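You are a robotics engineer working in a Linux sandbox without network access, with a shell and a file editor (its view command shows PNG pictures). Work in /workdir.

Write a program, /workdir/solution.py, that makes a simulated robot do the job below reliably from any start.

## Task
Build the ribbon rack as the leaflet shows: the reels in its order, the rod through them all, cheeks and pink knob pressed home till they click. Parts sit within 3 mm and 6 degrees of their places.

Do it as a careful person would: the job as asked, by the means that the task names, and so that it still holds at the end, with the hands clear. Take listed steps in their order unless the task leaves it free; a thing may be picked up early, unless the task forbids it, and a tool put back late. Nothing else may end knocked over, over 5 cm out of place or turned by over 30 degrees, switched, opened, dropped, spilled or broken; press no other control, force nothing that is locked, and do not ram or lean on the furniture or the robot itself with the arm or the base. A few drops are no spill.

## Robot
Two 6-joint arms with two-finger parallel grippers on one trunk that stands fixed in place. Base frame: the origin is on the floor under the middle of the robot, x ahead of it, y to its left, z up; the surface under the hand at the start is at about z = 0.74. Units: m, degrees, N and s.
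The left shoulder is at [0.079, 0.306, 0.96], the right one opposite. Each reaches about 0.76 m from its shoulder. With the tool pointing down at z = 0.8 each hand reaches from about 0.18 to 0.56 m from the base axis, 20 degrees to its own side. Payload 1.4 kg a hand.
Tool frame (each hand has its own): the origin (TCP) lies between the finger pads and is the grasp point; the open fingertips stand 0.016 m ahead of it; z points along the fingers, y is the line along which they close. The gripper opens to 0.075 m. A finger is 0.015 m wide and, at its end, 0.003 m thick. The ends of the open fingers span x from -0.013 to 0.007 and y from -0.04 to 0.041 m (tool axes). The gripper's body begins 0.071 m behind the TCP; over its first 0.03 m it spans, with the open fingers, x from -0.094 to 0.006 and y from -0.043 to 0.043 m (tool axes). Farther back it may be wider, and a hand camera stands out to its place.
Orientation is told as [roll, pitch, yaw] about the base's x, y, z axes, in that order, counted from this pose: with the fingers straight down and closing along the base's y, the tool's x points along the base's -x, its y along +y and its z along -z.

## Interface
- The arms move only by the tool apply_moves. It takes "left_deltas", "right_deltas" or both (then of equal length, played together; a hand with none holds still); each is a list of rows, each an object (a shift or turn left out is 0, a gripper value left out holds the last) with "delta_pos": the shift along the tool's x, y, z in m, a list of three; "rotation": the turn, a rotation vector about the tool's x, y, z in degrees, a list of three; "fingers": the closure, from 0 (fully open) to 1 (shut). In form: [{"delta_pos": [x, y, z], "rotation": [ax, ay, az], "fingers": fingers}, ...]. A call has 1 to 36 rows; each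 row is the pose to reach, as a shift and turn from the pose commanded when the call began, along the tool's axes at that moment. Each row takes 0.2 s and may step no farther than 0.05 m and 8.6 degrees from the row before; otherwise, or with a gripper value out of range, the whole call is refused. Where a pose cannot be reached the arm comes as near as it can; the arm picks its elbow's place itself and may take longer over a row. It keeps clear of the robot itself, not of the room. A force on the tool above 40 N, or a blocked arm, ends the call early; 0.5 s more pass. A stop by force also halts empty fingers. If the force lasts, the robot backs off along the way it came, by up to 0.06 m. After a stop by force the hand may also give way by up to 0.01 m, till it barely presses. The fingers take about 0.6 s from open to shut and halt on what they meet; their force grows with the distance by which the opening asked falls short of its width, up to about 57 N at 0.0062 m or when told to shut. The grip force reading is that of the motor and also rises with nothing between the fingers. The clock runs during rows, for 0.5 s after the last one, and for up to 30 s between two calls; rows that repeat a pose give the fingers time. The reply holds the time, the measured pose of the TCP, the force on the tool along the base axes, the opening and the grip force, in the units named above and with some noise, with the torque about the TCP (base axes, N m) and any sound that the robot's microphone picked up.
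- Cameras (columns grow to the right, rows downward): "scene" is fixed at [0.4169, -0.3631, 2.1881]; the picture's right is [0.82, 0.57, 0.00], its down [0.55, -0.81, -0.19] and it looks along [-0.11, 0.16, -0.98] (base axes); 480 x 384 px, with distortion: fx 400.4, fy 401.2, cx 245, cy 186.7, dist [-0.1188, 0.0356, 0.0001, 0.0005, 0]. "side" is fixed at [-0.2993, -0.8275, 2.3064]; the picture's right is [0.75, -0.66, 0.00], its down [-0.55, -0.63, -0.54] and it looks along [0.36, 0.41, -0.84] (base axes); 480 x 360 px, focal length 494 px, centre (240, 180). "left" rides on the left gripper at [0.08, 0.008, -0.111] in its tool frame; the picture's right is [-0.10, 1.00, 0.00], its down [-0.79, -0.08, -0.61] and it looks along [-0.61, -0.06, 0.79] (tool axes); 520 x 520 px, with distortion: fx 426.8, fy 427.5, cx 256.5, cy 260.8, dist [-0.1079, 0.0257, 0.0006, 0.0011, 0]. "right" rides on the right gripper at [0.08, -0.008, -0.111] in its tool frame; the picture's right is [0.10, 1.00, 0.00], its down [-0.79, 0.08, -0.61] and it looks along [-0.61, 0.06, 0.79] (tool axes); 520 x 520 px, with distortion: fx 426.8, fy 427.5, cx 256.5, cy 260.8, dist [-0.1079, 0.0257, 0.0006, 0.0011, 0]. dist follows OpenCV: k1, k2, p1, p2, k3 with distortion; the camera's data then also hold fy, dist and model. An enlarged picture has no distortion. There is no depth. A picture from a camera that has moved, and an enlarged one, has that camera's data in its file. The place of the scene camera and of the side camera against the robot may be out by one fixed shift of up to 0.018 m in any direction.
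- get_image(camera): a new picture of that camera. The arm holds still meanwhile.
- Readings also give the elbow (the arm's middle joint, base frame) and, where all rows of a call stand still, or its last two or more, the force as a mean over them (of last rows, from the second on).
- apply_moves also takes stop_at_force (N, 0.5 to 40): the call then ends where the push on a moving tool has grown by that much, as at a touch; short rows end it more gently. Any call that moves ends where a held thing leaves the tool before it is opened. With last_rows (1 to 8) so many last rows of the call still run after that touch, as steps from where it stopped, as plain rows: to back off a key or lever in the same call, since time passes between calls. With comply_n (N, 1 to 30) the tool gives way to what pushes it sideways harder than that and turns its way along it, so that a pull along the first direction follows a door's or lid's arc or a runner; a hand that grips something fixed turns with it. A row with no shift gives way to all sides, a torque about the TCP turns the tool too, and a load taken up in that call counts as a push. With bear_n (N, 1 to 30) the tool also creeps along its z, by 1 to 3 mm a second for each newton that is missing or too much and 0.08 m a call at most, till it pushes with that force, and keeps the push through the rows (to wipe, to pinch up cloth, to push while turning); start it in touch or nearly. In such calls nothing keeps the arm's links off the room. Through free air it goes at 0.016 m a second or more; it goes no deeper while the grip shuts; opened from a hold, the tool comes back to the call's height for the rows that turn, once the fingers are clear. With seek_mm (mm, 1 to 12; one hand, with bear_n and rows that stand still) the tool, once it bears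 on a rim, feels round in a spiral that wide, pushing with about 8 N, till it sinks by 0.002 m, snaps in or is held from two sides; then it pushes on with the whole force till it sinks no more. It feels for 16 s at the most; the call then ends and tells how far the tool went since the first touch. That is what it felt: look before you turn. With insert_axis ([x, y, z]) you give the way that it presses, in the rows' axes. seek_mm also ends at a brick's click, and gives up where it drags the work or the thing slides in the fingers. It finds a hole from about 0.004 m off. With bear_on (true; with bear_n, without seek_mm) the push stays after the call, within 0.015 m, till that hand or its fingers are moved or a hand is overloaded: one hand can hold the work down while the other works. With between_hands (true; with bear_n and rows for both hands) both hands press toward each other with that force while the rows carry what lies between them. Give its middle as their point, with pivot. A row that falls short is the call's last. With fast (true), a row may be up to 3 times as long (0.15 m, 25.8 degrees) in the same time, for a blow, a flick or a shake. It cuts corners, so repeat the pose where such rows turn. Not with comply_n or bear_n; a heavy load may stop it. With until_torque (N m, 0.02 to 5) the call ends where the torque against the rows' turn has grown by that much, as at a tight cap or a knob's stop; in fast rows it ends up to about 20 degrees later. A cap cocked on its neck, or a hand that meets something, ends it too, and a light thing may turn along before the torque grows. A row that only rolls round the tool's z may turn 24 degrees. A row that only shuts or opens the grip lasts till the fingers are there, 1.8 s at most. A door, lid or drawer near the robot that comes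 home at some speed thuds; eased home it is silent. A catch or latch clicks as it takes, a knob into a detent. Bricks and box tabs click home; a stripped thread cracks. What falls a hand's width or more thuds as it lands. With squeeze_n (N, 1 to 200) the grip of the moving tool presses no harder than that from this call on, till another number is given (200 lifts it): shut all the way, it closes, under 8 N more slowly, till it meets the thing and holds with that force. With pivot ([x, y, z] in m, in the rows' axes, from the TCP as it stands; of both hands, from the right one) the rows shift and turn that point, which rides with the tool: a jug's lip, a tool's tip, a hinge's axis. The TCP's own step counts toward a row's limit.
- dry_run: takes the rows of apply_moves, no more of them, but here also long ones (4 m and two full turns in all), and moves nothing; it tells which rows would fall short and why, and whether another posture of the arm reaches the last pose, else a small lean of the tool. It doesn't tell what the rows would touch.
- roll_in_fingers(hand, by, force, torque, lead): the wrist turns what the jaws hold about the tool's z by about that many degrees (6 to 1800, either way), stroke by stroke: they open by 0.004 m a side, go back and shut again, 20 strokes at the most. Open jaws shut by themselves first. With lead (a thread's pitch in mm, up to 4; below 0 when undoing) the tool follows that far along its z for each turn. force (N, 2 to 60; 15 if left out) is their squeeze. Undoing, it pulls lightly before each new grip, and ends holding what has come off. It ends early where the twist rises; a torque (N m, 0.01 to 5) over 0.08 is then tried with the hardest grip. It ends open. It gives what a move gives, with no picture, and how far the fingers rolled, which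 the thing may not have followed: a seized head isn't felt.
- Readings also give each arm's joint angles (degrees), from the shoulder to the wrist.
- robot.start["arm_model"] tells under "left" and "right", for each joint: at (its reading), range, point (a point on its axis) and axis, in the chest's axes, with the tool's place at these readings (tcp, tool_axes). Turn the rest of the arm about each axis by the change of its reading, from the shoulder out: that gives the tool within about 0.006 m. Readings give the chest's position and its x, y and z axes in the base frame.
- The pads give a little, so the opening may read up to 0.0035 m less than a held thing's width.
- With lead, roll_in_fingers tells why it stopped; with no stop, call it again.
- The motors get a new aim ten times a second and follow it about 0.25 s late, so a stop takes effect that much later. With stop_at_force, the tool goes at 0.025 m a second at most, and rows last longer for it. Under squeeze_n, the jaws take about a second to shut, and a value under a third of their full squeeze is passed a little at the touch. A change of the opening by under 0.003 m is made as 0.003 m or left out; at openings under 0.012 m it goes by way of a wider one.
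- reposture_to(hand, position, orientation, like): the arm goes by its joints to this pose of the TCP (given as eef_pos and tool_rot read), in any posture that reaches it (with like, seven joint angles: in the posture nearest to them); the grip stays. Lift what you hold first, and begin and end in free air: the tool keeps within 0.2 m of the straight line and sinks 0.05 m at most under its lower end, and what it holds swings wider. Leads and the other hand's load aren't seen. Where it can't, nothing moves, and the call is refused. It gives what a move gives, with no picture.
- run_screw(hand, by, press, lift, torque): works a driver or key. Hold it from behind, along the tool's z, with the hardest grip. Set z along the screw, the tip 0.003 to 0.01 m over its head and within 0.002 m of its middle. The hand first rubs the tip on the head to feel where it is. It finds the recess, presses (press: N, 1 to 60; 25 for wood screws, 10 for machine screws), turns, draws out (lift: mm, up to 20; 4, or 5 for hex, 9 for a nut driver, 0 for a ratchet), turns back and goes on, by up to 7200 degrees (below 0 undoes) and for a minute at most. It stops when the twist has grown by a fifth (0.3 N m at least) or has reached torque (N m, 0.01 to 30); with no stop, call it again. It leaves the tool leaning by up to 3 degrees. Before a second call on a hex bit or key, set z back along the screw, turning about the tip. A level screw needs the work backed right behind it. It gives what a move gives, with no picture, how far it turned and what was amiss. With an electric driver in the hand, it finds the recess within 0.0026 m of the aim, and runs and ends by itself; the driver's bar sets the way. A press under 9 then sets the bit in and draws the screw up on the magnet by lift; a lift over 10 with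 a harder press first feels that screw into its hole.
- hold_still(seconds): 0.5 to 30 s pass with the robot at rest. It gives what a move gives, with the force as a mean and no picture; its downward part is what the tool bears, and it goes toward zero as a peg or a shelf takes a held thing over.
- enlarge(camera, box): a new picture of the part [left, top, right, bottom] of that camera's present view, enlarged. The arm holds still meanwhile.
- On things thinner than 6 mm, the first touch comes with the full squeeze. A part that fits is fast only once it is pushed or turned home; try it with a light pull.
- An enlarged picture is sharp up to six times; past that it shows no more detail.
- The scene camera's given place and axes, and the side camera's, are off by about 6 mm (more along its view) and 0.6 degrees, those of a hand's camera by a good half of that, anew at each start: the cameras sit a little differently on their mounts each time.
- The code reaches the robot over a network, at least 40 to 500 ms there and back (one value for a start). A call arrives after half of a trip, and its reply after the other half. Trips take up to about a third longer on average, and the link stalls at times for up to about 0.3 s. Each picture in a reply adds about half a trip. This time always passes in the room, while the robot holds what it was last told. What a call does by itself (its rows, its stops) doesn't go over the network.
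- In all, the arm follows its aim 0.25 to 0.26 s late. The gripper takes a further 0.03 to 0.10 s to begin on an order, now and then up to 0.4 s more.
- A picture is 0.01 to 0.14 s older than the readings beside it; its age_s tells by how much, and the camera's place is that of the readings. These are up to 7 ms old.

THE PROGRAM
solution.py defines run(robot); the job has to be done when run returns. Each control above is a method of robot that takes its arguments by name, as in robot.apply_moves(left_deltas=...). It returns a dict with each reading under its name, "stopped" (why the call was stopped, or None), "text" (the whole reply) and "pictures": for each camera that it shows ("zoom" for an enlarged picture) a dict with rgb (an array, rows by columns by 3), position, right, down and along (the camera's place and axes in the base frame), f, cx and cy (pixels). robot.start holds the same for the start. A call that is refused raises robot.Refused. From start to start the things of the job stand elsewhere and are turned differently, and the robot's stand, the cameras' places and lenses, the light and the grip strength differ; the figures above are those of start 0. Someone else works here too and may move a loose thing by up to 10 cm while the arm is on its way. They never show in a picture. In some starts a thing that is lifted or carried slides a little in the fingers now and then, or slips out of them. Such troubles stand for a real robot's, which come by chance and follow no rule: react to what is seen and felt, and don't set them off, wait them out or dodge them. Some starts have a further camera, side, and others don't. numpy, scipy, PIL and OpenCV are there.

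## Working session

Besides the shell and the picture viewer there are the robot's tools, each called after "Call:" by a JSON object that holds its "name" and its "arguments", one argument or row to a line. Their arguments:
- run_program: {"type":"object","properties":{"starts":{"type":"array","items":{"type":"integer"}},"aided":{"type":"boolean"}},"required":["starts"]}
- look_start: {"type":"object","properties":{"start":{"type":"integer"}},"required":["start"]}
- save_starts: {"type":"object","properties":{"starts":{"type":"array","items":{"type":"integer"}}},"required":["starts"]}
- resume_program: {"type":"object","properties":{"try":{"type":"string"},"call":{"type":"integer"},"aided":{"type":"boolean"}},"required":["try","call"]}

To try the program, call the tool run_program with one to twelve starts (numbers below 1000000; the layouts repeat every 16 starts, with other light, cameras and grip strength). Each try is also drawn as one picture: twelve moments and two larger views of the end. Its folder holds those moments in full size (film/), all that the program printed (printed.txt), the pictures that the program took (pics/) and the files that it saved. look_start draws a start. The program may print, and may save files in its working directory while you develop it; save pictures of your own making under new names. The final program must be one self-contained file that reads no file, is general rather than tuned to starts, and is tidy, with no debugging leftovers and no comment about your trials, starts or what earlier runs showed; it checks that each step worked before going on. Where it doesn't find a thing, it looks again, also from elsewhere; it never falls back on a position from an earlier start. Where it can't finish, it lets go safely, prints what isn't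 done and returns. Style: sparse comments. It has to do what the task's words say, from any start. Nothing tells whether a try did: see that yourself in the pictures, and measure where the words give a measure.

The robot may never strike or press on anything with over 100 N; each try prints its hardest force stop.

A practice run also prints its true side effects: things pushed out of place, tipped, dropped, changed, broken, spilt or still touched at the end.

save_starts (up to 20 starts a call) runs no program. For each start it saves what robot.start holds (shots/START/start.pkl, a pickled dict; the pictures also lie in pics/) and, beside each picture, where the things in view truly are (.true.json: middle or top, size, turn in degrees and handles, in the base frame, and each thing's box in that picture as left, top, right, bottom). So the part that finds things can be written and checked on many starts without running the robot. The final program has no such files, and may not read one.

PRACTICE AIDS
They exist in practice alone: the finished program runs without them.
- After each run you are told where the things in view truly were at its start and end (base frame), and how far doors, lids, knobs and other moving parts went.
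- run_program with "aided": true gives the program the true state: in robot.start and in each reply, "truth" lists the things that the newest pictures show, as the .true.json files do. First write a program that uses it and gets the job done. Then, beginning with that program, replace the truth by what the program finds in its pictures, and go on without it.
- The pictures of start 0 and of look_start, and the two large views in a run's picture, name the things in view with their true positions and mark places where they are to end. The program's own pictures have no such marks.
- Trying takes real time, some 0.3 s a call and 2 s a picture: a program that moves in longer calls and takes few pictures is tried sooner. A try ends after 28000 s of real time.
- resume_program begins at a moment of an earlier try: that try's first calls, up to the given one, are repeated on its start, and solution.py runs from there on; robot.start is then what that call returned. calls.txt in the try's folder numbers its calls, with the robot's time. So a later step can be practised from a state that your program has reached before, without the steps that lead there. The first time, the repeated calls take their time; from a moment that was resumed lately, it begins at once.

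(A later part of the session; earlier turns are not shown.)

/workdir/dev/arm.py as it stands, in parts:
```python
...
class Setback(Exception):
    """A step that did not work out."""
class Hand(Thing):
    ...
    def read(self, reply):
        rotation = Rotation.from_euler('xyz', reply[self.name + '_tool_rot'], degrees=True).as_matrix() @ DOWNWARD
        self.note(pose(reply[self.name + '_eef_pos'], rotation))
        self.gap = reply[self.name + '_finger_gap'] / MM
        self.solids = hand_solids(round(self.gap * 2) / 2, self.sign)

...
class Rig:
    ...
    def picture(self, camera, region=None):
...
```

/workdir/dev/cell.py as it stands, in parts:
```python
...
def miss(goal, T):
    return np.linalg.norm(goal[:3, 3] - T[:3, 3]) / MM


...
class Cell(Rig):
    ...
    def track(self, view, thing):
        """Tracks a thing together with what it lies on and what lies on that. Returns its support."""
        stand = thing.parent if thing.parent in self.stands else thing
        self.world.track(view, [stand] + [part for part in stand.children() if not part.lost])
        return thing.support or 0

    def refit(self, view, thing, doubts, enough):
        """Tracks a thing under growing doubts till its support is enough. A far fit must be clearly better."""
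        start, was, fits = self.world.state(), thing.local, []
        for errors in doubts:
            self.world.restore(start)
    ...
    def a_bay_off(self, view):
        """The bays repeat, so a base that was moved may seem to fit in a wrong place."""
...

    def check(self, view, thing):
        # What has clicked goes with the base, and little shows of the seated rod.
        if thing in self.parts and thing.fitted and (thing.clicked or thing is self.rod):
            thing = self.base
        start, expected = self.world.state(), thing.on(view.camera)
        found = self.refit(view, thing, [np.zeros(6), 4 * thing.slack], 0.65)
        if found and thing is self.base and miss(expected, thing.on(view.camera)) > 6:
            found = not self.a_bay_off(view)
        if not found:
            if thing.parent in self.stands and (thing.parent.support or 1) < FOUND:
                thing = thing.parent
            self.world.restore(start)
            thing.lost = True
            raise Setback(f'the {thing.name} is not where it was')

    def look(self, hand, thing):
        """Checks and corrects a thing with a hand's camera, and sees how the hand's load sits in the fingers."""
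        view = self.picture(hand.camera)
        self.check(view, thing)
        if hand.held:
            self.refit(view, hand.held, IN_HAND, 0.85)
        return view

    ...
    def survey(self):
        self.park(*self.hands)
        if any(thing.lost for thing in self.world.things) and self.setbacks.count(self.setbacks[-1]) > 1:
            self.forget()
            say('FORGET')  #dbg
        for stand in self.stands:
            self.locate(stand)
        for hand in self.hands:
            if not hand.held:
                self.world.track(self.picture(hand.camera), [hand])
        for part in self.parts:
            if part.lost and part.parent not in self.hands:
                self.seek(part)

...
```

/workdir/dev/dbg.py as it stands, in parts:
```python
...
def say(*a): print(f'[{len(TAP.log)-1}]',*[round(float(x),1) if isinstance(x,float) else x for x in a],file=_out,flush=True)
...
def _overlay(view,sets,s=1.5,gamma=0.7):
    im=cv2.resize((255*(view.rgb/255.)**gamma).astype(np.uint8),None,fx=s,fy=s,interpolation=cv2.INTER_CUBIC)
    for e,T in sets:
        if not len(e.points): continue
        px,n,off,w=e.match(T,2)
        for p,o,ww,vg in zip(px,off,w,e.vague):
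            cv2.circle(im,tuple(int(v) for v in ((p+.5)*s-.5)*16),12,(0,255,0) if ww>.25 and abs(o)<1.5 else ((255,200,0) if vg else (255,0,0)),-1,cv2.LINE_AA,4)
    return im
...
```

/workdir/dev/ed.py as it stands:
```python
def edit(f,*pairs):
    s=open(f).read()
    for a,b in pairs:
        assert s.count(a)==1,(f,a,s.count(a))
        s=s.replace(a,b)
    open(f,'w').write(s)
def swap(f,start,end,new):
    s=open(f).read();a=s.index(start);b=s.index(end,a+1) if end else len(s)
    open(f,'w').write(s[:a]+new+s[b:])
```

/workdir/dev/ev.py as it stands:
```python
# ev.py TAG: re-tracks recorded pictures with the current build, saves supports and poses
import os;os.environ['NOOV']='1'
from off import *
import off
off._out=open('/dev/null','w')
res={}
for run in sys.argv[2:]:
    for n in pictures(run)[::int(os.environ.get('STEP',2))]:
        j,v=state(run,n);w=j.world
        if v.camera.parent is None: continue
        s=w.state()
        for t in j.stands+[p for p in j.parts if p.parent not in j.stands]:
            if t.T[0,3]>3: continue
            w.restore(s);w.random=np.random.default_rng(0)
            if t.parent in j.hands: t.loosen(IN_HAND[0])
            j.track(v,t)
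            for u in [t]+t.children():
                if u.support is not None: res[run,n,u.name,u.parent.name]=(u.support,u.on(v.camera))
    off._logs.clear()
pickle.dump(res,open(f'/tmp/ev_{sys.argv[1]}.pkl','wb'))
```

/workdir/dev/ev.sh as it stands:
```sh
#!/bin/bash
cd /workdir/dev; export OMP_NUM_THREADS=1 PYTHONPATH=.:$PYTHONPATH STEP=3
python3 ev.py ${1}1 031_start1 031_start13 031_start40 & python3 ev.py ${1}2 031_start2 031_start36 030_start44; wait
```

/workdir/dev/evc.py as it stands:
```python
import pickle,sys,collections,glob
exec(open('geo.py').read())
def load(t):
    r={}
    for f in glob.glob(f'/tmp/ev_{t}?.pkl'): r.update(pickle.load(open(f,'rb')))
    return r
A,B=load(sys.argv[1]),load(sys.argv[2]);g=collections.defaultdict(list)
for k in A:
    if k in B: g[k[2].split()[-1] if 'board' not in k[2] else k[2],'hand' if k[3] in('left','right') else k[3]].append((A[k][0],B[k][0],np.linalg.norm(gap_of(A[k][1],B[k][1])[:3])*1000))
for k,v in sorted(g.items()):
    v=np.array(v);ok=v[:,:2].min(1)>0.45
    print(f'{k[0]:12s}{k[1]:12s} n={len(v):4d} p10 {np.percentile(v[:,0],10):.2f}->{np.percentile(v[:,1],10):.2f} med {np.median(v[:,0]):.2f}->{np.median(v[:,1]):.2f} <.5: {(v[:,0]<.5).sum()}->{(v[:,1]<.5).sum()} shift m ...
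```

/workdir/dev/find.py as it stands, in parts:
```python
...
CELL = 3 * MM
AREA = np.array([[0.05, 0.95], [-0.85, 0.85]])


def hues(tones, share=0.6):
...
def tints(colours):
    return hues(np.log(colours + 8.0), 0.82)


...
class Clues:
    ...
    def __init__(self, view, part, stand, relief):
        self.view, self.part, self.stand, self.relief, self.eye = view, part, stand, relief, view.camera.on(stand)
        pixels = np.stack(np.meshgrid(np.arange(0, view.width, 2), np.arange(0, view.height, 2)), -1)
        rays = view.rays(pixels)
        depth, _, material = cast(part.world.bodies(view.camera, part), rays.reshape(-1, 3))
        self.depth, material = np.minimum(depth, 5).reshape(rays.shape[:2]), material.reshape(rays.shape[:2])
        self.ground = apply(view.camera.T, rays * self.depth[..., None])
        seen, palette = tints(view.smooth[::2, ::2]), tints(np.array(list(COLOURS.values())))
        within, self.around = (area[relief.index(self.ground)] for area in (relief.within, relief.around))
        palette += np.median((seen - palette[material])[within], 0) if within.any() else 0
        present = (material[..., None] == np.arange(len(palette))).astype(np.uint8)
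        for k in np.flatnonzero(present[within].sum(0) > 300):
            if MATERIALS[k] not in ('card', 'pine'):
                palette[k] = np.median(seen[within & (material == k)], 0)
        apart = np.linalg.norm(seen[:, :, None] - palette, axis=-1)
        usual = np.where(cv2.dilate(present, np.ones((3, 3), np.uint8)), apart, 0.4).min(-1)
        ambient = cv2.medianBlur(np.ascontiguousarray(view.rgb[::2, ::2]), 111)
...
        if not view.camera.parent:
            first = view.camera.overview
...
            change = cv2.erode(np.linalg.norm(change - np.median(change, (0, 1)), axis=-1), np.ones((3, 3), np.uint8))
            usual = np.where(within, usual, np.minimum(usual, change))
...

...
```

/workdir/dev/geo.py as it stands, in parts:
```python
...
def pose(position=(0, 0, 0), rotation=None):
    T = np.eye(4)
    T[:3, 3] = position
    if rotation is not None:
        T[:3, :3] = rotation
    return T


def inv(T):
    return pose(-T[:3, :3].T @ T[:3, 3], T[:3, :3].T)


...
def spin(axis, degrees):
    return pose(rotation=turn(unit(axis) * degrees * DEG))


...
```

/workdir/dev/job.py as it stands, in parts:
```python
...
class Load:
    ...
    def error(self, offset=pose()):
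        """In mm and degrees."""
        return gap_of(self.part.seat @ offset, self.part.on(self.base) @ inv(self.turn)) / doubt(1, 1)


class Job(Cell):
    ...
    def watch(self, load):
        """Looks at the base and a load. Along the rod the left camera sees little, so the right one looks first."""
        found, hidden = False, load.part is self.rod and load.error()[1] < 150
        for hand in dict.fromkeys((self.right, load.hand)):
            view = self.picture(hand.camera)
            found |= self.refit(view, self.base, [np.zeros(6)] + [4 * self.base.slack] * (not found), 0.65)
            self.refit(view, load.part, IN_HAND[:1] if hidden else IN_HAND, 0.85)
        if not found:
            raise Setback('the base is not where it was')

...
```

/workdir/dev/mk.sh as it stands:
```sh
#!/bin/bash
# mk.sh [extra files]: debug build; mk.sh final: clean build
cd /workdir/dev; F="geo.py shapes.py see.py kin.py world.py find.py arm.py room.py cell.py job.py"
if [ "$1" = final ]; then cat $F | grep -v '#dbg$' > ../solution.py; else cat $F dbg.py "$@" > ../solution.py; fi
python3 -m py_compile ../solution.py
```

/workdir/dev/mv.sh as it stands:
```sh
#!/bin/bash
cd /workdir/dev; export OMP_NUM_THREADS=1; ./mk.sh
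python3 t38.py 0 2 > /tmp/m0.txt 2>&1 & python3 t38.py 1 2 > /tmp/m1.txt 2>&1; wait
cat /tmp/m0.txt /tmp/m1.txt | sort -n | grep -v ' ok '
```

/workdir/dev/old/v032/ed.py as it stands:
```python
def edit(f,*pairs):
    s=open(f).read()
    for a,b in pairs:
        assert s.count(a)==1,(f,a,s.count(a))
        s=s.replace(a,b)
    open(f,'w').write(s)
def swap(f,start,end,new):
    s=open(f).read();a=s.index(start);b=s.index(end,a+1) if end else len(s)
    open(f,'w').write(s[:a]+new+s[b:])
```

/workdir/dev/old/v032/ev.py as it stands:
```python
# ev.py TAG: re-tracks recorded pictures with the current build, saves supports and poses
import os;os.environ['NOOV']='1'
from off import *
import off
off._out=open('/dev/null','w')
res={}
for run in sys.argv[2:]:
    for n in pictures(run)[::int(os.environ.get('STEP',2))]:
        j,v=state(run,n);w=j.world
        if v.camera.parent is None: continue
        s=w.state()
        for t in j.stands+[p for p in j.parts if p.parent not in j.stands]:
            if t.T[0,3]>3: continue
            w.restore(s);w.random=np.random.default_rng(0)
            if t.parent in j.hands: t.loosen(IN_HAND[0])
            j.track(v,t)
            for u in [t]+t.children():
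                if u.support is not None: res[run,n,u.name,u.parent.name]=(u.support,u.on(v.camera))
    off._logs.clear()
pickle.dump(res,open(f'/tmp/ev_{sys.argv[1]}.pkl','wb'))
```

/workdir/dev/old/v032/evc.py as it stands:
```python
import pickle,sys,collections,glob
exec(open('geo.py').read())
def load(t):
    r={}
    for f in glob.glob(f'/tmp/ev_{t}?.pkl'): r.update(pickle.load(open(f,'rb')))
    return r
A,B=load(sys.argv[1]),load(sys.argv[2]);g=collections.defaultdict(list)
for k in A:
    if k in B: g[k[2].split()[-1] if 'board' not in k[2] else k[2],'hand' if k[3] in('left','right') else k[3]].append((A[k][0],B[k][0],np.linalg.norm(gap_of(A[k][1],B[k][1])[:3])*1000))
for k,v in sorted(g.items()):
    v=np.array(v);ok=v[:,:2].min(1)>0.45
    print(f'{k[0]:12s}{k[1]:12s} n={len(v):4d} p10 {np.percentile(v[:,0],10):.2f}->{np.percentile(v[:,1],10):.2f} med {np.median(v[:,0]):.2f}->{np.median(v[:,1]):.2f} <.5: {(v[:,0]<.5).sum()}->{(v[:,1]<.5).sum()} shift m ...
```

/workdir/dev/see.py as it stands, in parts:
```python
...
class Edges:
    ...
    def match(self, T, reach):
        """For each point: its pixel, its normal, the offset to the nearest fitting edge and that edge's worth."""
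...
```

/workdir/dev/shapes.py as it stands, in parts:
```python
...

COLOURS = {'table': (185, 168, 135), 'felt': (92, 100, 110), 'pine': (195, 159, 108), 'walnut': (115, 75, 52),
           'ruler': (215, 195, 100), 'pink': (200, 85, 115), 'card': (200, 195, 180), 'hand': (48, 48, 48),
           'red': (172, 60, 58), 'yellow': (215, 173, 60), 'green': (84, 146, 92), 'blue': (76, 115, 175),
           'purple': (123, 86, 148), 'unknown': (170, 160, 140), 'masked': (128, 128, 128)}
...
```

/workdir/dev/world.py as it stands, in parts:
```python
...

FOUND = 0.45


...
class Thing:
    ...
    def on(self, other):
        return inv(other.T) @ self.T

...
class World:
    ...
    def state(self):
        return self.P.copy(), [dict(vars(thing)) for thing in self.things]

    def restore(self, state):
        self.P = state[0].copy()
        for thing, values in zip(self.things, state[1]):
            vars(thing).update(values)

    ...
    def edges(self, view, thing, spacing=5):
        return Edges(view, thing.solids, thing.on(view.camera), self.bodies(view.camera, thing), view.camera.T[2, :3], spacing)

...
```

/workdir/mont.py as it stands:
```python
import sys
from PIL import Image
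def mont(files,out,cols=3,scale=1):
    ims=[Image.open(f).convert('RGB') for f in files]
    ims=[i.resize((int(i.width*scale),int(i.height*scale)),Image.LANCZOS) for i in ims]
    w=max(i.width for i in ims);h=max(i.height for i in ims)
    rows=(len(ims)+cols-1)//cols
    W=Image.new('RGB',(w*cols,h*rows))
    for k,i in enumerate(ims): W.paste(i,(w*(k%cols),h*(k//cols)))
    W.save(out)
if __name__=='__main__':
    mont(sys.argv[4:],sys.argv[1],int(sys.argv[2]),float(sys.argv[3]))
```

```bash
cd /workdir/dev; ls -lt /tmp/ev_*1.pkl | head -3; (time ./ev.sh c) 2>&1 | tail -4; python3 evc.py b c
```

```text
-rw-r--r-- 1 agent agent 147930 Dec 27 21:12 /tmp/ev_b1.pkl
-rw-r--r-- 1 agent agent 147932 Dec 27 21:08 /tmp/ev_a1.pkl
-rw-r--r-- 1 agent agent 181474 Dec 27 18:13 /tmp/ev_hue1.pkl

real	2m49.098s
user	4m59.435s
sys	0m2.018s
base        table        n= 195 p10 0.67->0.67 med 0.83->0.83 <.5: 2->1 shift med 0.01 p90 0.09
cheek       base         n= 159 p10 0.50->0.48 med 0.72->0.72 <.5: 18->25 shift med 0.01 p90 0.08
cheek       frame board  n=  23 p10 0.64->0.63 med 0.87->0.87 <.5: 1->1 shift med 0.01 p90 0.06
cheek       hand         n=  25 p10 0.70->0.69 med 0.82->0.81 <.5: 0->0 shift med 0.02 p90 0.04
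frame board table        n= 176 p10 0.71->0.71 med 0.88->0.89 <.5: 2->2 shift med 0.00 p90 0.05
knob        base         n=   8 p10 0.98->0.98 med 0.99->0.99 <.5: 0->0 shift med 0.04 p90 0.06
knob        frame board  n=  34 p10 0.84->0.87 med 0.95->0.96 <.5: 0->0 shift med 0.00 p90 0.08
knob        hand         n=  18 p10 0.87->0.87 med 0.94->0.94 <.5: 0->0 shift med 0.00 p90 0.01
knob        table        n=  48 p10 0.97->0.97 med 0.99->0.99 <.5: 0->0 shift med 0.00 p90 0.00
reel        base         n= 338 p10 0.60->0.59 med 0.90->0.90 <.5: 19->19 shift med 0.01 p90 0.06
reel        hand         n=  30 p10 0.74->0.74 med 0.79->0.79 <.5: 1->1 shift med 0.00 p90 0.00
reel        reel board   n= 109 p10 0.78->0.78 med 0.88->0.88 <.5: 2->2 shift med 0.00 p90 0.02
reel board  table        n=  97 p10 0.53->0.53 med 0.73->0.73 <.5: 7->7 shift med 0.01 p90 0.04
rod         base         n=   8 p10 0.73->0.68 med 0.94->0.94 <.5: 1->1 shift med 0.01 p90 0.17
rod         frame board  n=  27 p10 0.80->0.79 med 0.94->0.94 <.5: 0->0 shift med 0.02 p90 0.17
rod         hand         n=  62 p10 0.57->0.56 med 0.79->0.78 <.5: 4->4 shift med 0.01 p90 0.03
rod         table        n=   4 p10 0.86->0.86 med 0.92->0.91 <.5: 0->0 shift med 0.02 p90 0.07
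```

```bash
cd /workdir/runs; for d in 032_start* 033_start*; do n=$(grep -E "\]   close" $d/out.txt | sed 's/\].*//;s/\[//' | head -3 | tr '\n' ',' | sed 's/,$//'); [ -n "$n" ] && echo -n "$d:$n "; done; echo
```

```text
032_start48:230 032_start49:33,37,41 032_start50:79 032_start51:75,79,83 032_start55:51,197,217 032_start56:162,276,280 032_start57:150,211,272 032_start58:48,238 033_start49:33,35,121 033_start50:79,81,134 033_start51:75,85,92 033_start55:49,51,159 033_start57:144,146 033_start58:48,50,86 033_start59:33,37,41 033_start60:110,115,120 
```

```bash
cd /workdir/dev; sed -i "s/'pine': (195, 159, 108)/'pine': (200, 160, 105)/" shapes.py; ./mv.sh; export OMP_NUM_THREADS=1; python3 t33.py /tmp/a.png 032_start48:230 032_start49:37 032_start50:79 032_start51:75,83 032_start55:51,197 032_start56:162,276 032_start57:150 > /tmp/t1.txt 2>&1 & python3 t33.py /tmp/b.png 032_start57:211 032_start58:48,238 033_start49:33,121 033_start50:134 033_start51:75 033_start55:159 033_start57:144 033_start60:110 > /tmp/t2.txt 2>&1; wait; cat /tmp/t1.txt /tmp/t2.txt | cut -c1-130; cd ..; python3 mont.py /tmp/c.png 1 1 /tmp/a.png /tmp/b.png
```

```text
0 030_start30 238 knob WRONG 0.63 (9, 0.98, 1.0, 0.03, 1.0) 12
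good 16 19
good 18 20
17 031_start3 212 rod LOST -0.05 (54, 0.0, 1.0, 0.99, 1.0) 8
29 032_start58 96 right cheek WRONG 0.28 (5, 0.92, -0.0, 1.0, 0.01) 14
37 033_start57 27 right cheek WRONG 0.16 (18, 0.79, 1.0, 1.0, 1.0) 13
38 034_start64 158 right cheek WRONG 0.19 (13, 0.94, 1.0, 1.0, 1.0) 10
032_start48 230 knob (0.92, 'table') [344.  146.3 756.4] [2.7 9.6 0. ] [-0.2  0.  10. ] 10.4
032_start49 37 right cheek (0.86, 'table') [568.5 300.5 770.8] [1.7 9.9 0. ] [-9.8  1.7  0.4] 13.5
032_start50 79 left cheek (0.89, 'table') [533.9 227.3 747.1] [  0.2   0.4 -10. ] [ 1.  -9.9 -0.3] 13.1
032_start51 75 left cheek (0.82, 'table') [556.7 394.7 788.4] [ 1.3 -9.9  0.2] [-9.9 -1.3  0.1] 13.4
032_start51 83 left cheek LOST [550.1 391.7 870. ] [-1.1  9.9  0. ] [ 0. -0. 10.] 12.8
032_start55 51 right cheek (0.95, 'table') [409.8  33.6 751.9] [-0.1  0.1 10. ] [-5.5 -8.3  0. ] 15.5
032_start55 197 yellow reel (0.86, 'table') [ 462.5 -277.5  753.2] [-0.3 -0.2 10. ] [10.  -0.5  0.3] 15.9
032_start56 162 blue reel (0.99, 'table') [ 419.5 -229.8  773.3] [1.  9.9 0.3] [-0.7 -0.3 10. ] 12.8
032_start56 276 knob (1.0, 'table') [499.1  85.7 749.4] [ -0.    0.1 -10. ] [1.9 9.8 0. ] 9.1
032_start57 150 yellow reel (0.94, 'table') [ 416.1 -399.   770. ] [ 2.4 -9.7  0.1] [ 0.   0.1 10. ] 14.1
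032_start57 211 yellow reel (0.93, 'table') [ 417.8 -398.7  770.8] [ 2.6 -9.7  0.1] [ 0.9  0.3 10. ] 13.7
032_start58 48 right cheek (0.92, 'table') [543.9 158.8 785.8] [1.8 9.8 0.1] [ 0.6 -0.2 10. ] 12.9
032_start58 238 right cheek (0.86, 'table') [ 386.2 -171.8  753.8] [-0.6 -6.2  7.8] [-9.9  1.   0.1] 14.1
033_start49 33 right cheek (0.9, 'table') [506.5 316.2 787.7] [-2.1 -9.8 -0.2] [ 0.  -0.3 10. ] 12.9
033_start49 121 left cheek LOST [468.8 185.  863.5] [3.3 9.5 0. ] [ 0.1 -0.1 10. ] 14.6
033_start50 134 left cheek (0.98, 'table') [496.1 354.8 749.1] [  0.1   0.2 -10. ] [-4.7 -8.8 -0.3] 15.3
033_start51 75 left cheek LOST [548.8 390.9 866.2] [-1.1  9.9  0. ] [ 0.1 -0.  10. ] 12.8
033_start55 159 yellow reel (0.88, 'table') [ 455.1 -280.9  752.3] [-0.3 -0.2 10. ] [ 9.9 -1.5  0.2] 14.1
033_start57 144 yellow reel (0.98, 'table') [ 413.2 -407.2  770.8] [  0.9 -10.   -0. ] [-0.2 -0.  10. ] 17.1
033_start60 110 red reel LOST [ 477.4 -190.7  848.6] [-1.4  9.9 -0.6] [-0.5  0.5 10. ] 12.9
```

View /tmp/c.png

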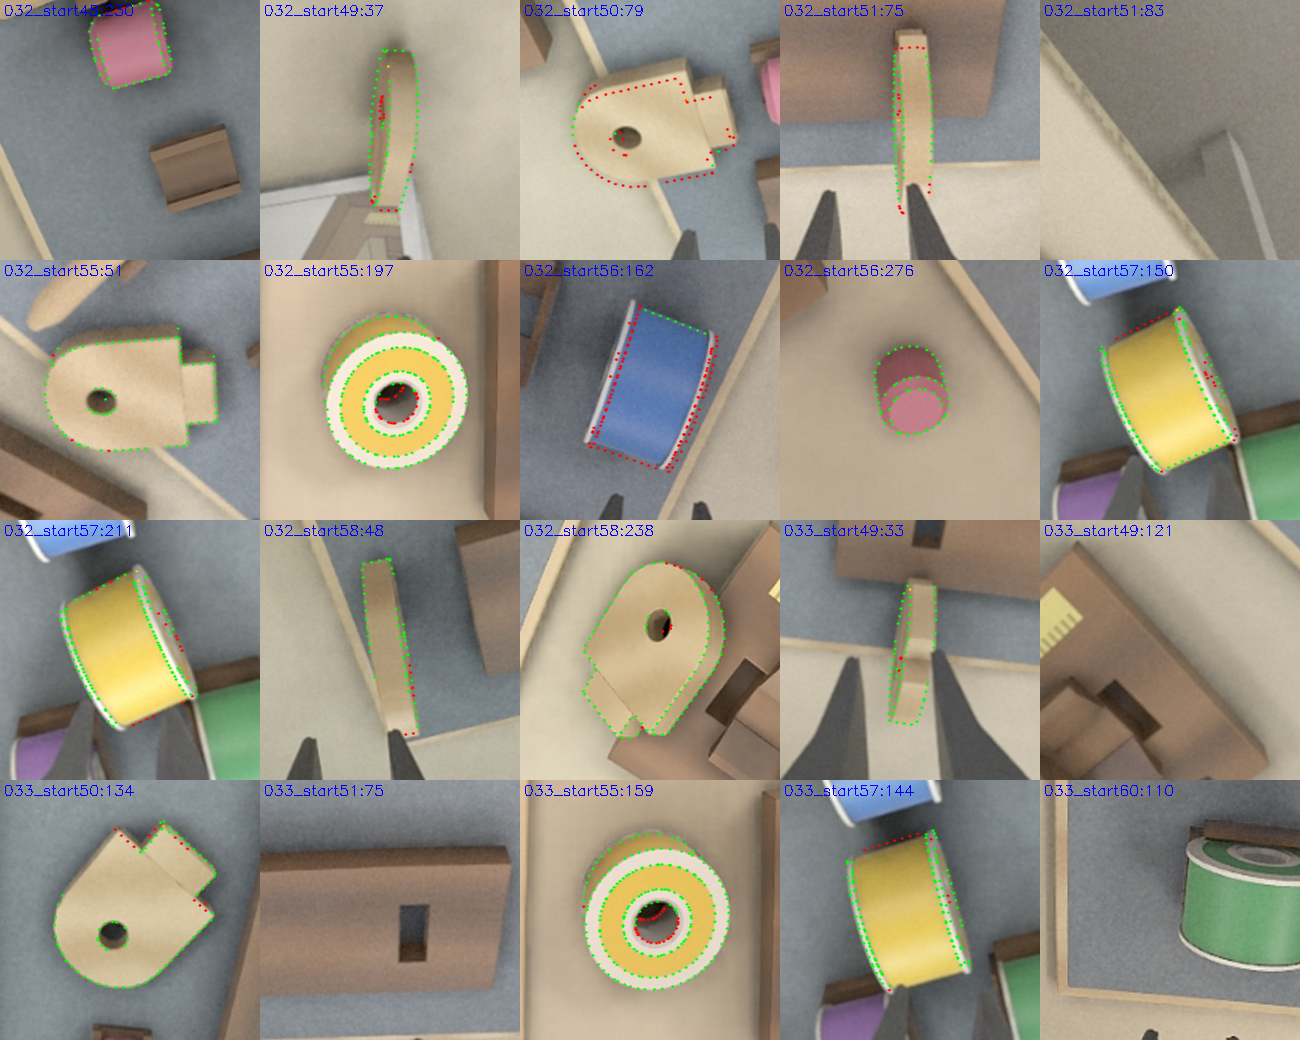

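```bash
cd /workdir/dev; python3 - <<'E'
from ed import *
edit('find.py',("        seen, palette = tints(view.smooth[::2, ::2]), tints(np.array(list(COLOURS.values())))\n",
"        seen, palette = tints(view.smooth[::2, ::2]), tints(PALETTE)\n"),
("AREA = np.array([[0.05, 0.95], [-0.85, 0.85]])\n","AREA = np.array([[0.05, 0.95], [-0.85, 0.85]])\nPALETTE = np.array(list(dict(COLOURS, pine=(195, 159, 108)).values()))  # a face of pine is paler than its edge\n"))
E
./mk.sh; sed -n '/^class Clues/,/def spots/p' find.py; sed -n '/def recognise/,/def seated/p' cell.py
```

```text
class Clues:
    """For each pixel and material: how much more it looks like that than like what is known to be there."""

    def __init__(self, view, part, stand, relief):
        self.view, self.part, self.stand, self.relief, self.eye = view, part, stand, relief, view.camera.on(stand)
        pixels = np.stack(np.meshgrid(np.arange(0, view.width, 2), np.arange(0, view.height, 2)), -1)
        rays = view.rays(pixels)
        depth, _, material = cast(part.world.bodies(view.camera, part), rays.reshape(-1, 3))
        self.depth, material = np.minimum(depth, 5).reshape(rays.shape[:2]), material.reshape(rays.shape[:2])
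        self.ground = apply(view.camera.T, rays * self.depth[..., None])
        seen, palette = tints(view.smooth[::2, ::2]), tints(PALETTE)
        within, self.around = (area[relief.index(self.ground)] for area in (relief.within, relief.around))
        palette += np.median((seen - palette[material])[within], 0) if within.any() else 0
        present = (material[..., None] == np.arange(len(palette))).astype(np.uint8)
        for k in np.flatnonzero(present[within].sum(0) > 300):
            if MATERIALS[k] not in ('card', 'pine'):
                palette[k] = np.median(seen[within & (material == k)], 0)
        apart = np.linalg.norm(seen[:, :, None] - palette, axis=-1)
        usual = np.where(cv2.dilate(present, np.ones((3, 3), np.uint8)), apart, 0.4).min(-1)
        ambient = cv2.medianBlur(np.ascontiguousarray(view.rgb[::2, ::2]), 111)
        usual = np.minimum(usual, np.linalg.norm(seen - tints(ambient), axis=-1))
        if not view.camera.parent:
            first = view.camera.overview
            change = seen - tints(first.colours(first.project(rays)))
            change = cv2.erode(np.linalg.norm(change - np.median(change, (0, 1)), axis=-1), np.ones((3, 3), np.uint8))
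            usual = np.where(within, usual, np.minimum(usual, change))
        self.worth = np.tanh((usual[..., None] - apart) / 0.1)

    def spots(self, count):
    def recognise(self, part, clues, point):
        """Fits a part to the last of the clues' pictures, lying in each way near a point. Tells whether it is as it was."""
        close, start, fits = clues[-1], self.world.state(), []
        spots = np.vstack([close.spots(1500), point + self.world.random.normal(size=(1500, 3)) * 0.01])
        spots = spots[np.linalg.norm(spots - point, axis=1) < 0.12]
        guesses = [(0.05 + 0.07 * part.lost, part.parent, part.local, part.slack)]
        rests = [(-0.08, None, 180)] * 2 + [(0, rest, 180) for rest in part.kind.rests]
        for favour, rest, step in rests + [(0.1, pose(rotation=part.T[:3, :3]), 45)] * part.lost:
            place, _ = resting_pose(part, clues, spots, rest)
            middle = pose(apply(place, part.middle))
            guesses += [(favour, self.table, inv(self.table.T) @ middle @ spin(Z, yaw) @ inv(middle) @ place, FALLEN)
                        for yaw in range(0, 360, step)]
        for k, (favour, *guess) in enumerate(guesses):
            part.lost = False
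            part.put(*guess)
            self.refit(close.view, part, [np.zeros(6), 2 * FALLEN], 0.8)
            support, score = part.support or 0, np.mean([clue.score(part.T[None]) for clue in clues])
            say('     guess', round(support * 100), round(score * 100), part.T[:3, 3] * 1000, part.T[:3, 1] * 10, part.T[:3, 2] * 10)  #dbg
            if support + 0.3 * min(score, 0.3) > 0.65 and close.relief.bears(apply(part.T, part.points)):
                fits.append((support + favour + 0.3 * score, k, self.world.state()))
            self.world.restore(start)
        _, k, state = max(fits, default=(0, None, start))
        self.world.restore(state)
        say('  close', len(fits), k, part.T[:3, 3] * 1000, part.T[:3, 1] * 10, part.T[:3, 2] * 10);show_clues([close], part.T if fits else place)  #dbg
        return k == 0

    def seek(self, part):
        """Finds a lost part again, and looks at it with a hand's camera from side after side till two looks agree."""
        for point, clues in self.traces(part):
            along = None
            for look in range(4):
                view = self.from_above(point, 340 if part is self.rod else 260, along)
                clues.append(self.clues(view, point, part))
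                if (self.recognise(part, clues, point) and look) or part.lost:
                    break
                point = apply(part.T, part.middle)
                along = np.cross(Z, point - view.camera.T[:3, 3])
            if not part.lost:
                say('  found', part.parent.name, part.T[:3, 3] * 1000, part.T[:3, 1] * 10, part.T[:3, 2] * 10)  #dbg
                part.fitted = self.seated(part)
                if part.fitted:
                    part.put(self.base, part.seat, SEATED)
                return self.note_place(part)
        raise Setback(f'the {part.name} is nowhere to be seen')

    def seated(self, part):
```

```bash
cd /workdir/runs; f() { awk -F'[][]' -v a=$2 -v b=$3 '$2>=a && $2<=b' 034_start$1/out.txt | grep -v -E "lag |corner|guess|~|candidate" | cut -c1-130; }; f 61 24 145 | head -50; cd ..;  python3 mont.py /tmp/a.png 4 0.4 runs/034_start61/ov_011.jpg runs/034_start61/ov_013.jpg runs/034_start61/ov_024.jpg runs/034_start61/ov_036.jpg
```

```text
[24] SETBACK the right cheek is not where it was
[35]   close 0 [435.5 376.5 797.1] [-2.2  9.8  0.1] [ 0.2 -0.1 10. ]
[37] seek right cheek [400. 480.] 29 [417.3 380.7 787.4] [ 2.  -9.  -3.9]
[39]   close 0 [435.5 376.5 797. ] [-2.2  9.8  0.1] [ 0.2 -0.1 10. ]
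[41] seek right cheek [400. 240.] 27 [454. 386. 788.] [ 0.7 -9.  -4.3]
[43]   close 0 [435.5 377.1 797.5] [-2.2  9.8  0.1] [ 0.2 -0.1 10. ]
[45] seek right cheek [600. 480.] 32 [448.9 389.  787.8] [-2.   8.9  4.1]
[47]   close 0 [437.5 381.2 795.8] [-2.2  9.8  0.1] [ 0.2 -0.1 10. ]
[49] seek right cheek [600. 240.] 22 [416.5 397.1 787.6] [1.6 9.5 2.6]
[51]   close 0 [441.9 383.  794.1] [-2.2  9.8  0.1] [ 0.2 -0.1 10. ]
[53] seek right cheek [400.   0.] 11 [483.2   1.1 763. ] [10.   0.2  0. ]
[54] seek right cheek [600.   0.] 2 [482.1  28.  763. ] [-10.   -0.6   0.3]
[55] seek right cheek [ 400. -240.] 17 [ 499.2 -347.6  766.5] [9.8 1.9 0.4]
[57]   close 0 [443.5 374.4 794. ] [-2.2  9.8  0.1] [ 0.2 -0.1 10. ]
[59] seek right cheek [ 600. -240.] 14 [486.   -7.3 762.9] [10.   0.4  0. ]
[60] seek right cheek [ 400. -480.] 13 [ 506.4 -386.   762.3] [-9.9 -1.3  0.4]
[61] seek right cheek [ 600. -480.] 8 [ 506.4 -386.   762. ] [-9.9 -1.1  0.9]
[62] seek right cheek [400. 480.] 38 [472.3 119.  776. ] [9.3 1.5 3.3]
[64]   close 0 [444.2 372.2 793.9] [-2.2  9.8  0.1] [ 0.1 -0.1 10. ]
[66] seek right cheek [400. 240.] 42 [473.2 111.  778. ] [9.2 2.1 3.4]
[68]   close 0 [444.2 371.7 793.9] [-2.2  9.8  0.1] [ 0.1 -0.1 10. ]
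[70] seek right cheek [600. 480.] 37 [473.4 111.9 777.4] [9.3 1.7 3.1]
[72]   close 0 [444.2 371.7 793.8] [-2.2  9.8  0.1] [ 0.1 -0.1 10. ]
[74] seek right cheek [600. 240.] 60 [471.8 132.7 790. ] [9.1 3.3 2.4]
[76]   close 0 [444.2 371.7 793.9] [-2.2  9.8  0.1] [ 0.1 -0.1 10. ]
[78] seek right cheek [400.   0.] 41 [446.  368.1 769.8] [1.4 1.1 9.8]
[80]   close 0 [444.6 370.9 793.8] [-2.2  9.8  0.1] [ 0.1 -0.1 10. ]
[82] seek right cheek [600.   0.] 32 [479.3 141.6 768.2] [9.9 1.3 0.7]
[84]   close 0 [444.7 370.6 793.6] [-2.2  9.8  0.1] [ 0.1 -0.1 10. ]
[86] seek right cheek [ 400. -240.] 25 [471.2 107.6 781.8] [ 9.6 -2.9  0.1]
[88]   close 0 [444.8 370.9 793.3] [-2.2  9.8  0.1] [ 0.1 -0.1 10. ]
[90] seek right cheek [ 600. -240.] 10 [480.2  56.6 762.5] [-10.    0.   -0.2]
[91] seek right cheek [ 400. -480.] -1 [219.5 -97.8 745. ] [-0.1 -0.8 10. ]
[92] seek right cheek [ 600. -480.] 4 [490.6  52.  758.8] [-6.9  1.6 -7.1]
[94] seek right cheek [400. 480.] 102 [508.  483.8 758.3] [-2.5 -0.8  9.6]
[96]   close 0 [445.2 372.7 792.9] [-2.2  9.8  0.1] [ 0.1 -0.1 10. ]
[98] seek right cheek [400. 240.] 0 [204.7 390.2 742.1] [ -0.   0. -10.]
[100] seek right cheek [600. 480.] 10 [501.9 383.9 765.9] [ 6.6 -4.8  5.8]
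[102] seek right cheek [600. 240.] 14 [498.8 425.3 768.2] [-7.9  3.1 -5.3]
[104] seek right cheek [400.   0.] 1 [314.2 104.1 745.9] [ 0.  0. 10.]
[106] seek right cheek [600.   0.] 14 [ 537.2 -278.3  758.9] [-6.  -0.3  8. ]
[109] seek right cheek [ 400. -240.] 35 [453.1  -7.6 780.7] [-6.2  1.3 -7.8]
[111]   close 0 [447.7 357.6 796.9] [-2.1  9.8  0.1] [ 0.1 -0.1 10. ]
[113] seek right cheek [ 600. -240.] 0 [ 367.  -232.9  754.1] [ -0.  -0. -10.]
[115] seek right cheek [ 400. -480.] 44 [ 526.9 -415.8  765. ] [-3.  -8.   5.2]
[117]   close 0 [447.5 355.7 797.4] [-2.1  9.8  0.1] [ 0.1 -0.1 10. ]
[119] seek right cheek [ 600. -480.] 27 [ 526.5 -416.7  766.2] [-1.7 -8.9  4.2]
[121]   close 0 [447.5 355.7 797.4] [-2.1  9.8  0.1] [ 0.1 -0.1 10. ]
[121] SETBACK the right cheek is nowhere to be seen
[132]   close 3 [449.  354.4 797.1] [-2.1  9.8  0.1] [ 0.  -0.1 10. ]Traceback (most recent call last):
  File "/workdir/mont.py", line 12, in <module>
    mont(sys.argv[4:],sys.argv[1],int(sys.argv[2]),float(sys.argv[3]))
    ~~~~^^^^^^^^^^^^^^^^^^^^^^^^^^^^^^^^^^^^^^^^^^^^^^^^^^^^^^^^^^^^^^
  File "/workdir/mont.py", line 4, in mont
    ims=[Image.open(f).convert('RGB') for f in files]
         ~~~~~~~~~~^^^
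    fp = builtins.open(filename, "rb")
FileNotFoundError: [Errno 2] No such file or directory: 'runs/034_start61/ov_036.jpg'
```

View /tmp/a.png

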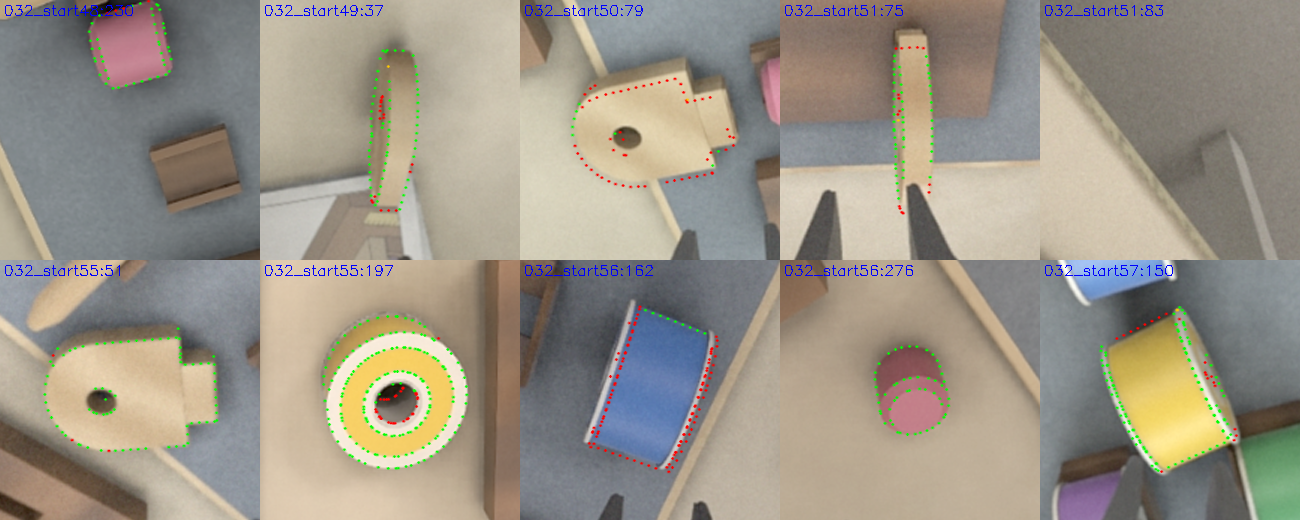

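```bash
cd /workdir/runs; python3 - <<'E'
import glob,re,numpy as np
n=0
for d in sorted(glob.glob('03[0-4]_start*')):
    L=open(d+'/out.txt').read().split('\n');last=None
    for i,l in enumerate(L):
        if 'SETBACK' in l or 'SHIFT' in l or 'DROP' in l: break
        m=re.match(r'\[(\d+)\]\s+~(left|right): (frame board|reel board|base)=([\d.]+)(.*) moved \[(.*?)\]',l)
        if m:
            n+=1;s=float(m[4]);mv=np.linalg.norm(list(map(float,m[6].split()))[:3])
            if s<0.45 and m[1]!=last and 'rivals' not in ''.join(L[i:i+5]): print(d[1:],m[1],m[3],s,m[5][:70],round(mv,1))
            last=m[1]
print(n)
E
```

```text
31_start43 279 base 0.42  right cheek=0.50 purple reel=0.83 0.7
33_start59 22 frame board 0.25  right cheek=0.00 left cheek=0.00 0.1
2638
```

```bash
cd /workdir/dev; python3 - <<'E'
from ed import *
edit('world.py',("FOUND = 0.45\n","FOUND, FAINT = 0.45, 0.33  # shares of a thing's edges that show in a picture\n"))
edit('cell.py',("""        if found and thing is self.base and miss(expected, thing.on(view.camera)) > 6:
            found = not self.a_bay_off(view)
        if not found:
            if thing.parent in self.stands and (thing.parent.support or 1) < FOUND:
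                thing = thing.parent
            self.world.restore(start)
""","""        stand = thing.parent
        if stand in self.stands and stand.support is not None and stand.support < (FAINT if found else FOUND):
            thing, found = stand, False
        elif found and thing is self.base and miss(expected, thing.on(view.camera)) > 6:
            found = not self.a_bay_off(view)
        if not found:
            self.world.restore(start)
"""),("and self.setbacks.count(self.setbacks[-1]) > 1:","and len(self.setbacks) > 1:"))
edit('job.py',("""        found, hidden = False, load.part is self.rod and load.error()[1] < 150
""","""        support, hidden = 0, load.part is self.rod and load.error()[1] < 150
"""),("""            found |= self.refit(view, self.base, [np.zeros(6)] + [4 * self.base.slack] * (not found), 0.65)
""","""            self.refit(view, self.base, [np.zeros(6)] + [4 * self.base.slack] * (support <= FOUND), 0.65)
            support = max(support, self.base.support or 0)
"""),("""        if not found:
            raise Setback('the base is not""","""        if support < FAINT:
            raise Setback('the base is not"""))
E
cat > e16.py <<'E'


_travel = Cell.travel
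_R = []
def _dtravel(self, hand, goal, alone=True, **options):
    if not _R:
        _R.extend([np.random.default_rng(int(TAP.start['pictures']['scene']['rgb'].sum())), 0, 0])
    _travel(self, hand, goal, alone, **options)
    _R[2] += 1
    laid = [p for p in self.parts if p.parent is self.table and miss(goal, p.T) < 100 and not hand.held]
    chance = 0.6 if laid else 0.2 if _R[2] == 1 else 0.04
    if alone and _R[1] < 2 and not any(p.lost for p in self.world.things) and _R[0].random() < chance:
        _R[1] += 1
        stand = min(self.stands + laid, key=lambda s: miss(goal, s.T));a = _R[0].uniform(0, 6.28);d = _R[0].uniform(0.02, 0.1)
        T = stand.T
        stand.local = inv(self.table.T) @ pose(T[:3, 3] + [d * np.cos(a), d * np.sin(a), 0]) @ spin(Z, _R[0].normal() * 12) @ pose(rotation=T[:3, :3])
        say('SHIFT', stand.name, d * 1000, a * 57)
Cell.travel = _dtravel
E
./mk.sh e16.py; grep -h "route.*cheek.*False" /tmp/o1.txt /tmp/o2.txt | wc -l; awk '/== start/{s=$3} /route.*cheek.*False/{printf "%s ", s}' /tmp/o1.txt /tmp/o2.txt; python3 - <<'E'
import os;os.environ['NOOV']='1'
import off
from off import *
off._out=open('/dev/null','w')
for run,n,k in (('034_start61',11,0),('034_start61',317,8),('034_start59',11,None)):
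    j,v=state(run,n);t=j.base if k is None else j.parts[k]
    try: j.check(v,t);print('ok',t.name,t.support,file=sys.stdout)
    except Setback as e: print(e,file=sys.stdout)
E
```

```text
2
7 9 ok right cheek 0.6337135614702155
ok knob 0.9910287081339714
ok base 0.9263023790400753
```

```bash
cd /workdir/dev; python3 - <<'E'
import os
import off
from off import *
j,v=state('034_start61',11);t=j.parts[0]
os.chdir('/tmp')
try: j.check(v,t);print('ok',t.name,t.support,t.parent.support,file=sys.stdout)
except Setback as e: print(e,file=sys.stdout)
cv2.imwrite('/tmp/a.png',off._overlay(v,[(j.world.edges(v,x),x.on(v.camera)) for x in (t,t.parent)],1.2)[...,::-1])
E
```

```text
[0]       ~left: frame board=0.04 right cheek=0.00 moved [ 0.   0.1 -0.   0.   0.   0. ] 0.7s
[0]       ~left: frame board=0.49 right cheek=0.63 left cheek=0.11 moved [ 27.7 -67.9 -28.8  -6.1   2.   15. ] 0.7s
ok right cheek 0.6337135614702155 0.4891922639362912
```

View /tmp/a.png

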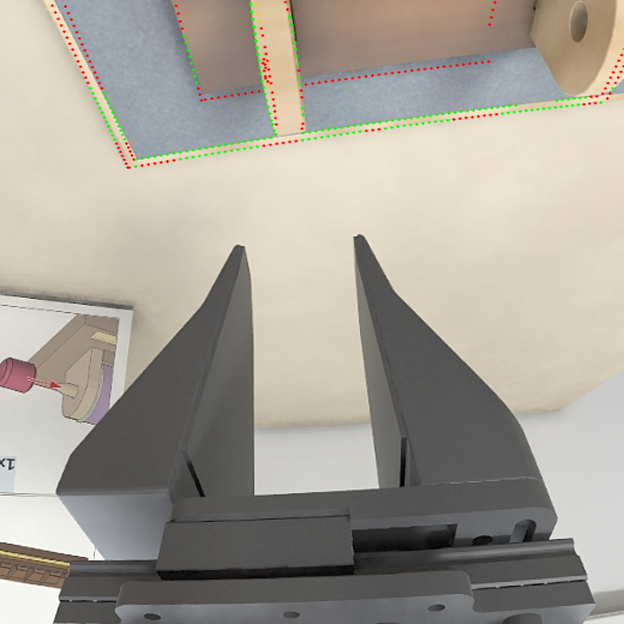

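```bash
cd /workdir/runs; python3 - <<'E'
import glob,re,numpy as np
J=[]
for d in sorted(glob.glob('0[23][0-9]_start*')):
    if d<'029': continue
    L=open(d+'/out.txt').read().split('\n');last=None
    for i,l in enumerate(L):
        if 'SETBACK' in l or 'SHIFT' in l or 'DROP' in l: break
        m=re.match(r'\[(\d+)\]\s+~(left|right): (.*?)=([\d.]+)(.*) moved \[(.*?)\]',l)
        if m and m[1]!=last:
            v=np.array(list(map(float,m[6].split())));J.append((round(np.linalg.norm(v[:3])),round(np.linalg.norm(v[3:]),1),d[1:],m[1],m[3],m[4]));last=m[1]
print(len(J));print(*sorted(J)[-12:],sep='\n');print(*sorted(J,key=lambda j:j[1])[-6:],sep='\n')
E
```

```text
3553
(23, np.float64(2.5), '34_start46', '11', 'base', '0.93')
(23, np.float64(2.9), '33_start51', '32', 'base', '0.87')
(24, np.float64(4.9), '32_start55', '11', 'base', '0.92')
(24, np.float64(5.2), '30_start37', '23', 'frame board', '0.73')
(30, np.float64(3.0), '31_start36', '21', 'base', '0.90')
(31, np.float64(0.8), '29_start19', '20', 'base', '0.84')
(31, np.float64(2.8), '34_start59', '11', 'base', '0.92')
(32, np.float64(3.3), '34_start65', '21', 'base', '0.89')
(34, np.float64(2.9), '32_start52', '21', 'base', '0.86')
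(34, np.float64(3.1), '30_start33', '21', 'base', '0.89')
(36, np.float64(3.0), '31_start1', '21', 'base', '0.88')
(74, np.float64(3.3), '33_start59', '11', 'base', '0.66')
(13, np.float64(5.1), '29_start28', '24', 'base', '0.86')
(24, np.float64(5.2), '30_start37', '23', 'frame board', '0.73')
(6, np.float64(5.2), '30_start38', '32', 'base', '0.89')
(14, np.float64(5.4), '29_start21', '23', 'frame board', '0.73')
(16, np.float64(5.4), '33_start60', '35', 'base', '0.92')
(5, np.float64(5.9), '31_start39', '11', 'base', '0.89')
```

```bash
cd /workdir/dev; python3 - <<'E'
from ed import *
swap('cell.py','    def check(self','    def look(self','''    def check(self, view, thing):
        """Corrects a thing by a picture. If it or its stand is not found, or only far off, it has been moved."""
        # What has clicked goes with the base, and little shows of the seated rod.
        if thing in self.parts and thing.fitted and (thing.clicked or thing is self.rod):
            thing = self.base
        start, expected = self.world.state(), thing.on(view.camera)
        stand = thing.parent if thing.parent in self.stands else thing
        found = self.refit(view, thing, [np.zeros(6), 4 * thing.slack], 0.65)
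        jump = miss(expected, thing.on(view.camera))
        if jump > 48 or (stand.support is not None and stand.support < (FAINT if found else FOUND)):
            thing, found = stand, False
        if not found or (thing is self.base and jump > 6 and self.a_bay_off(view)):
            self.world.restore(start)
            thing.lost = True
            raise Setback(f'the {thing.name} is not where it was')

''')
edit('cell.py',("if any(thing.lost for thing in self.world.things) and len(self.setbacks) > 1:","if any(thing.lost for thing in self.world.things):"))
E
./mk.sh e16.py; python3 - <<'E'
import os;os.environ['NOOV']='1'
import off
from off import *
off._out=open('/dev/null','w')
for run,n,k in (('034_start61',11,0),('034_start61',317,8),('034_start61',319,8),('034_start59',11,None),('033_start59',11,None),('034_start65',21,None),('034_start64',39,0)):
    j,v=state(run,n);t=j.base if k is None else j.parts[k]
    try: j.check(v,t);print('ok',t.name,t.support,file=sys.stdout)
    except Setback as e: print(e,file=sys.stdout)
E
```

```text
the frame board is not where it was
ok knob 0.9910287081339714
the knob is not where it was
ok base 0.9263023790400753
the base is not where it was
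ok base 0.8899561149292043
the right cheek is not where it was
```

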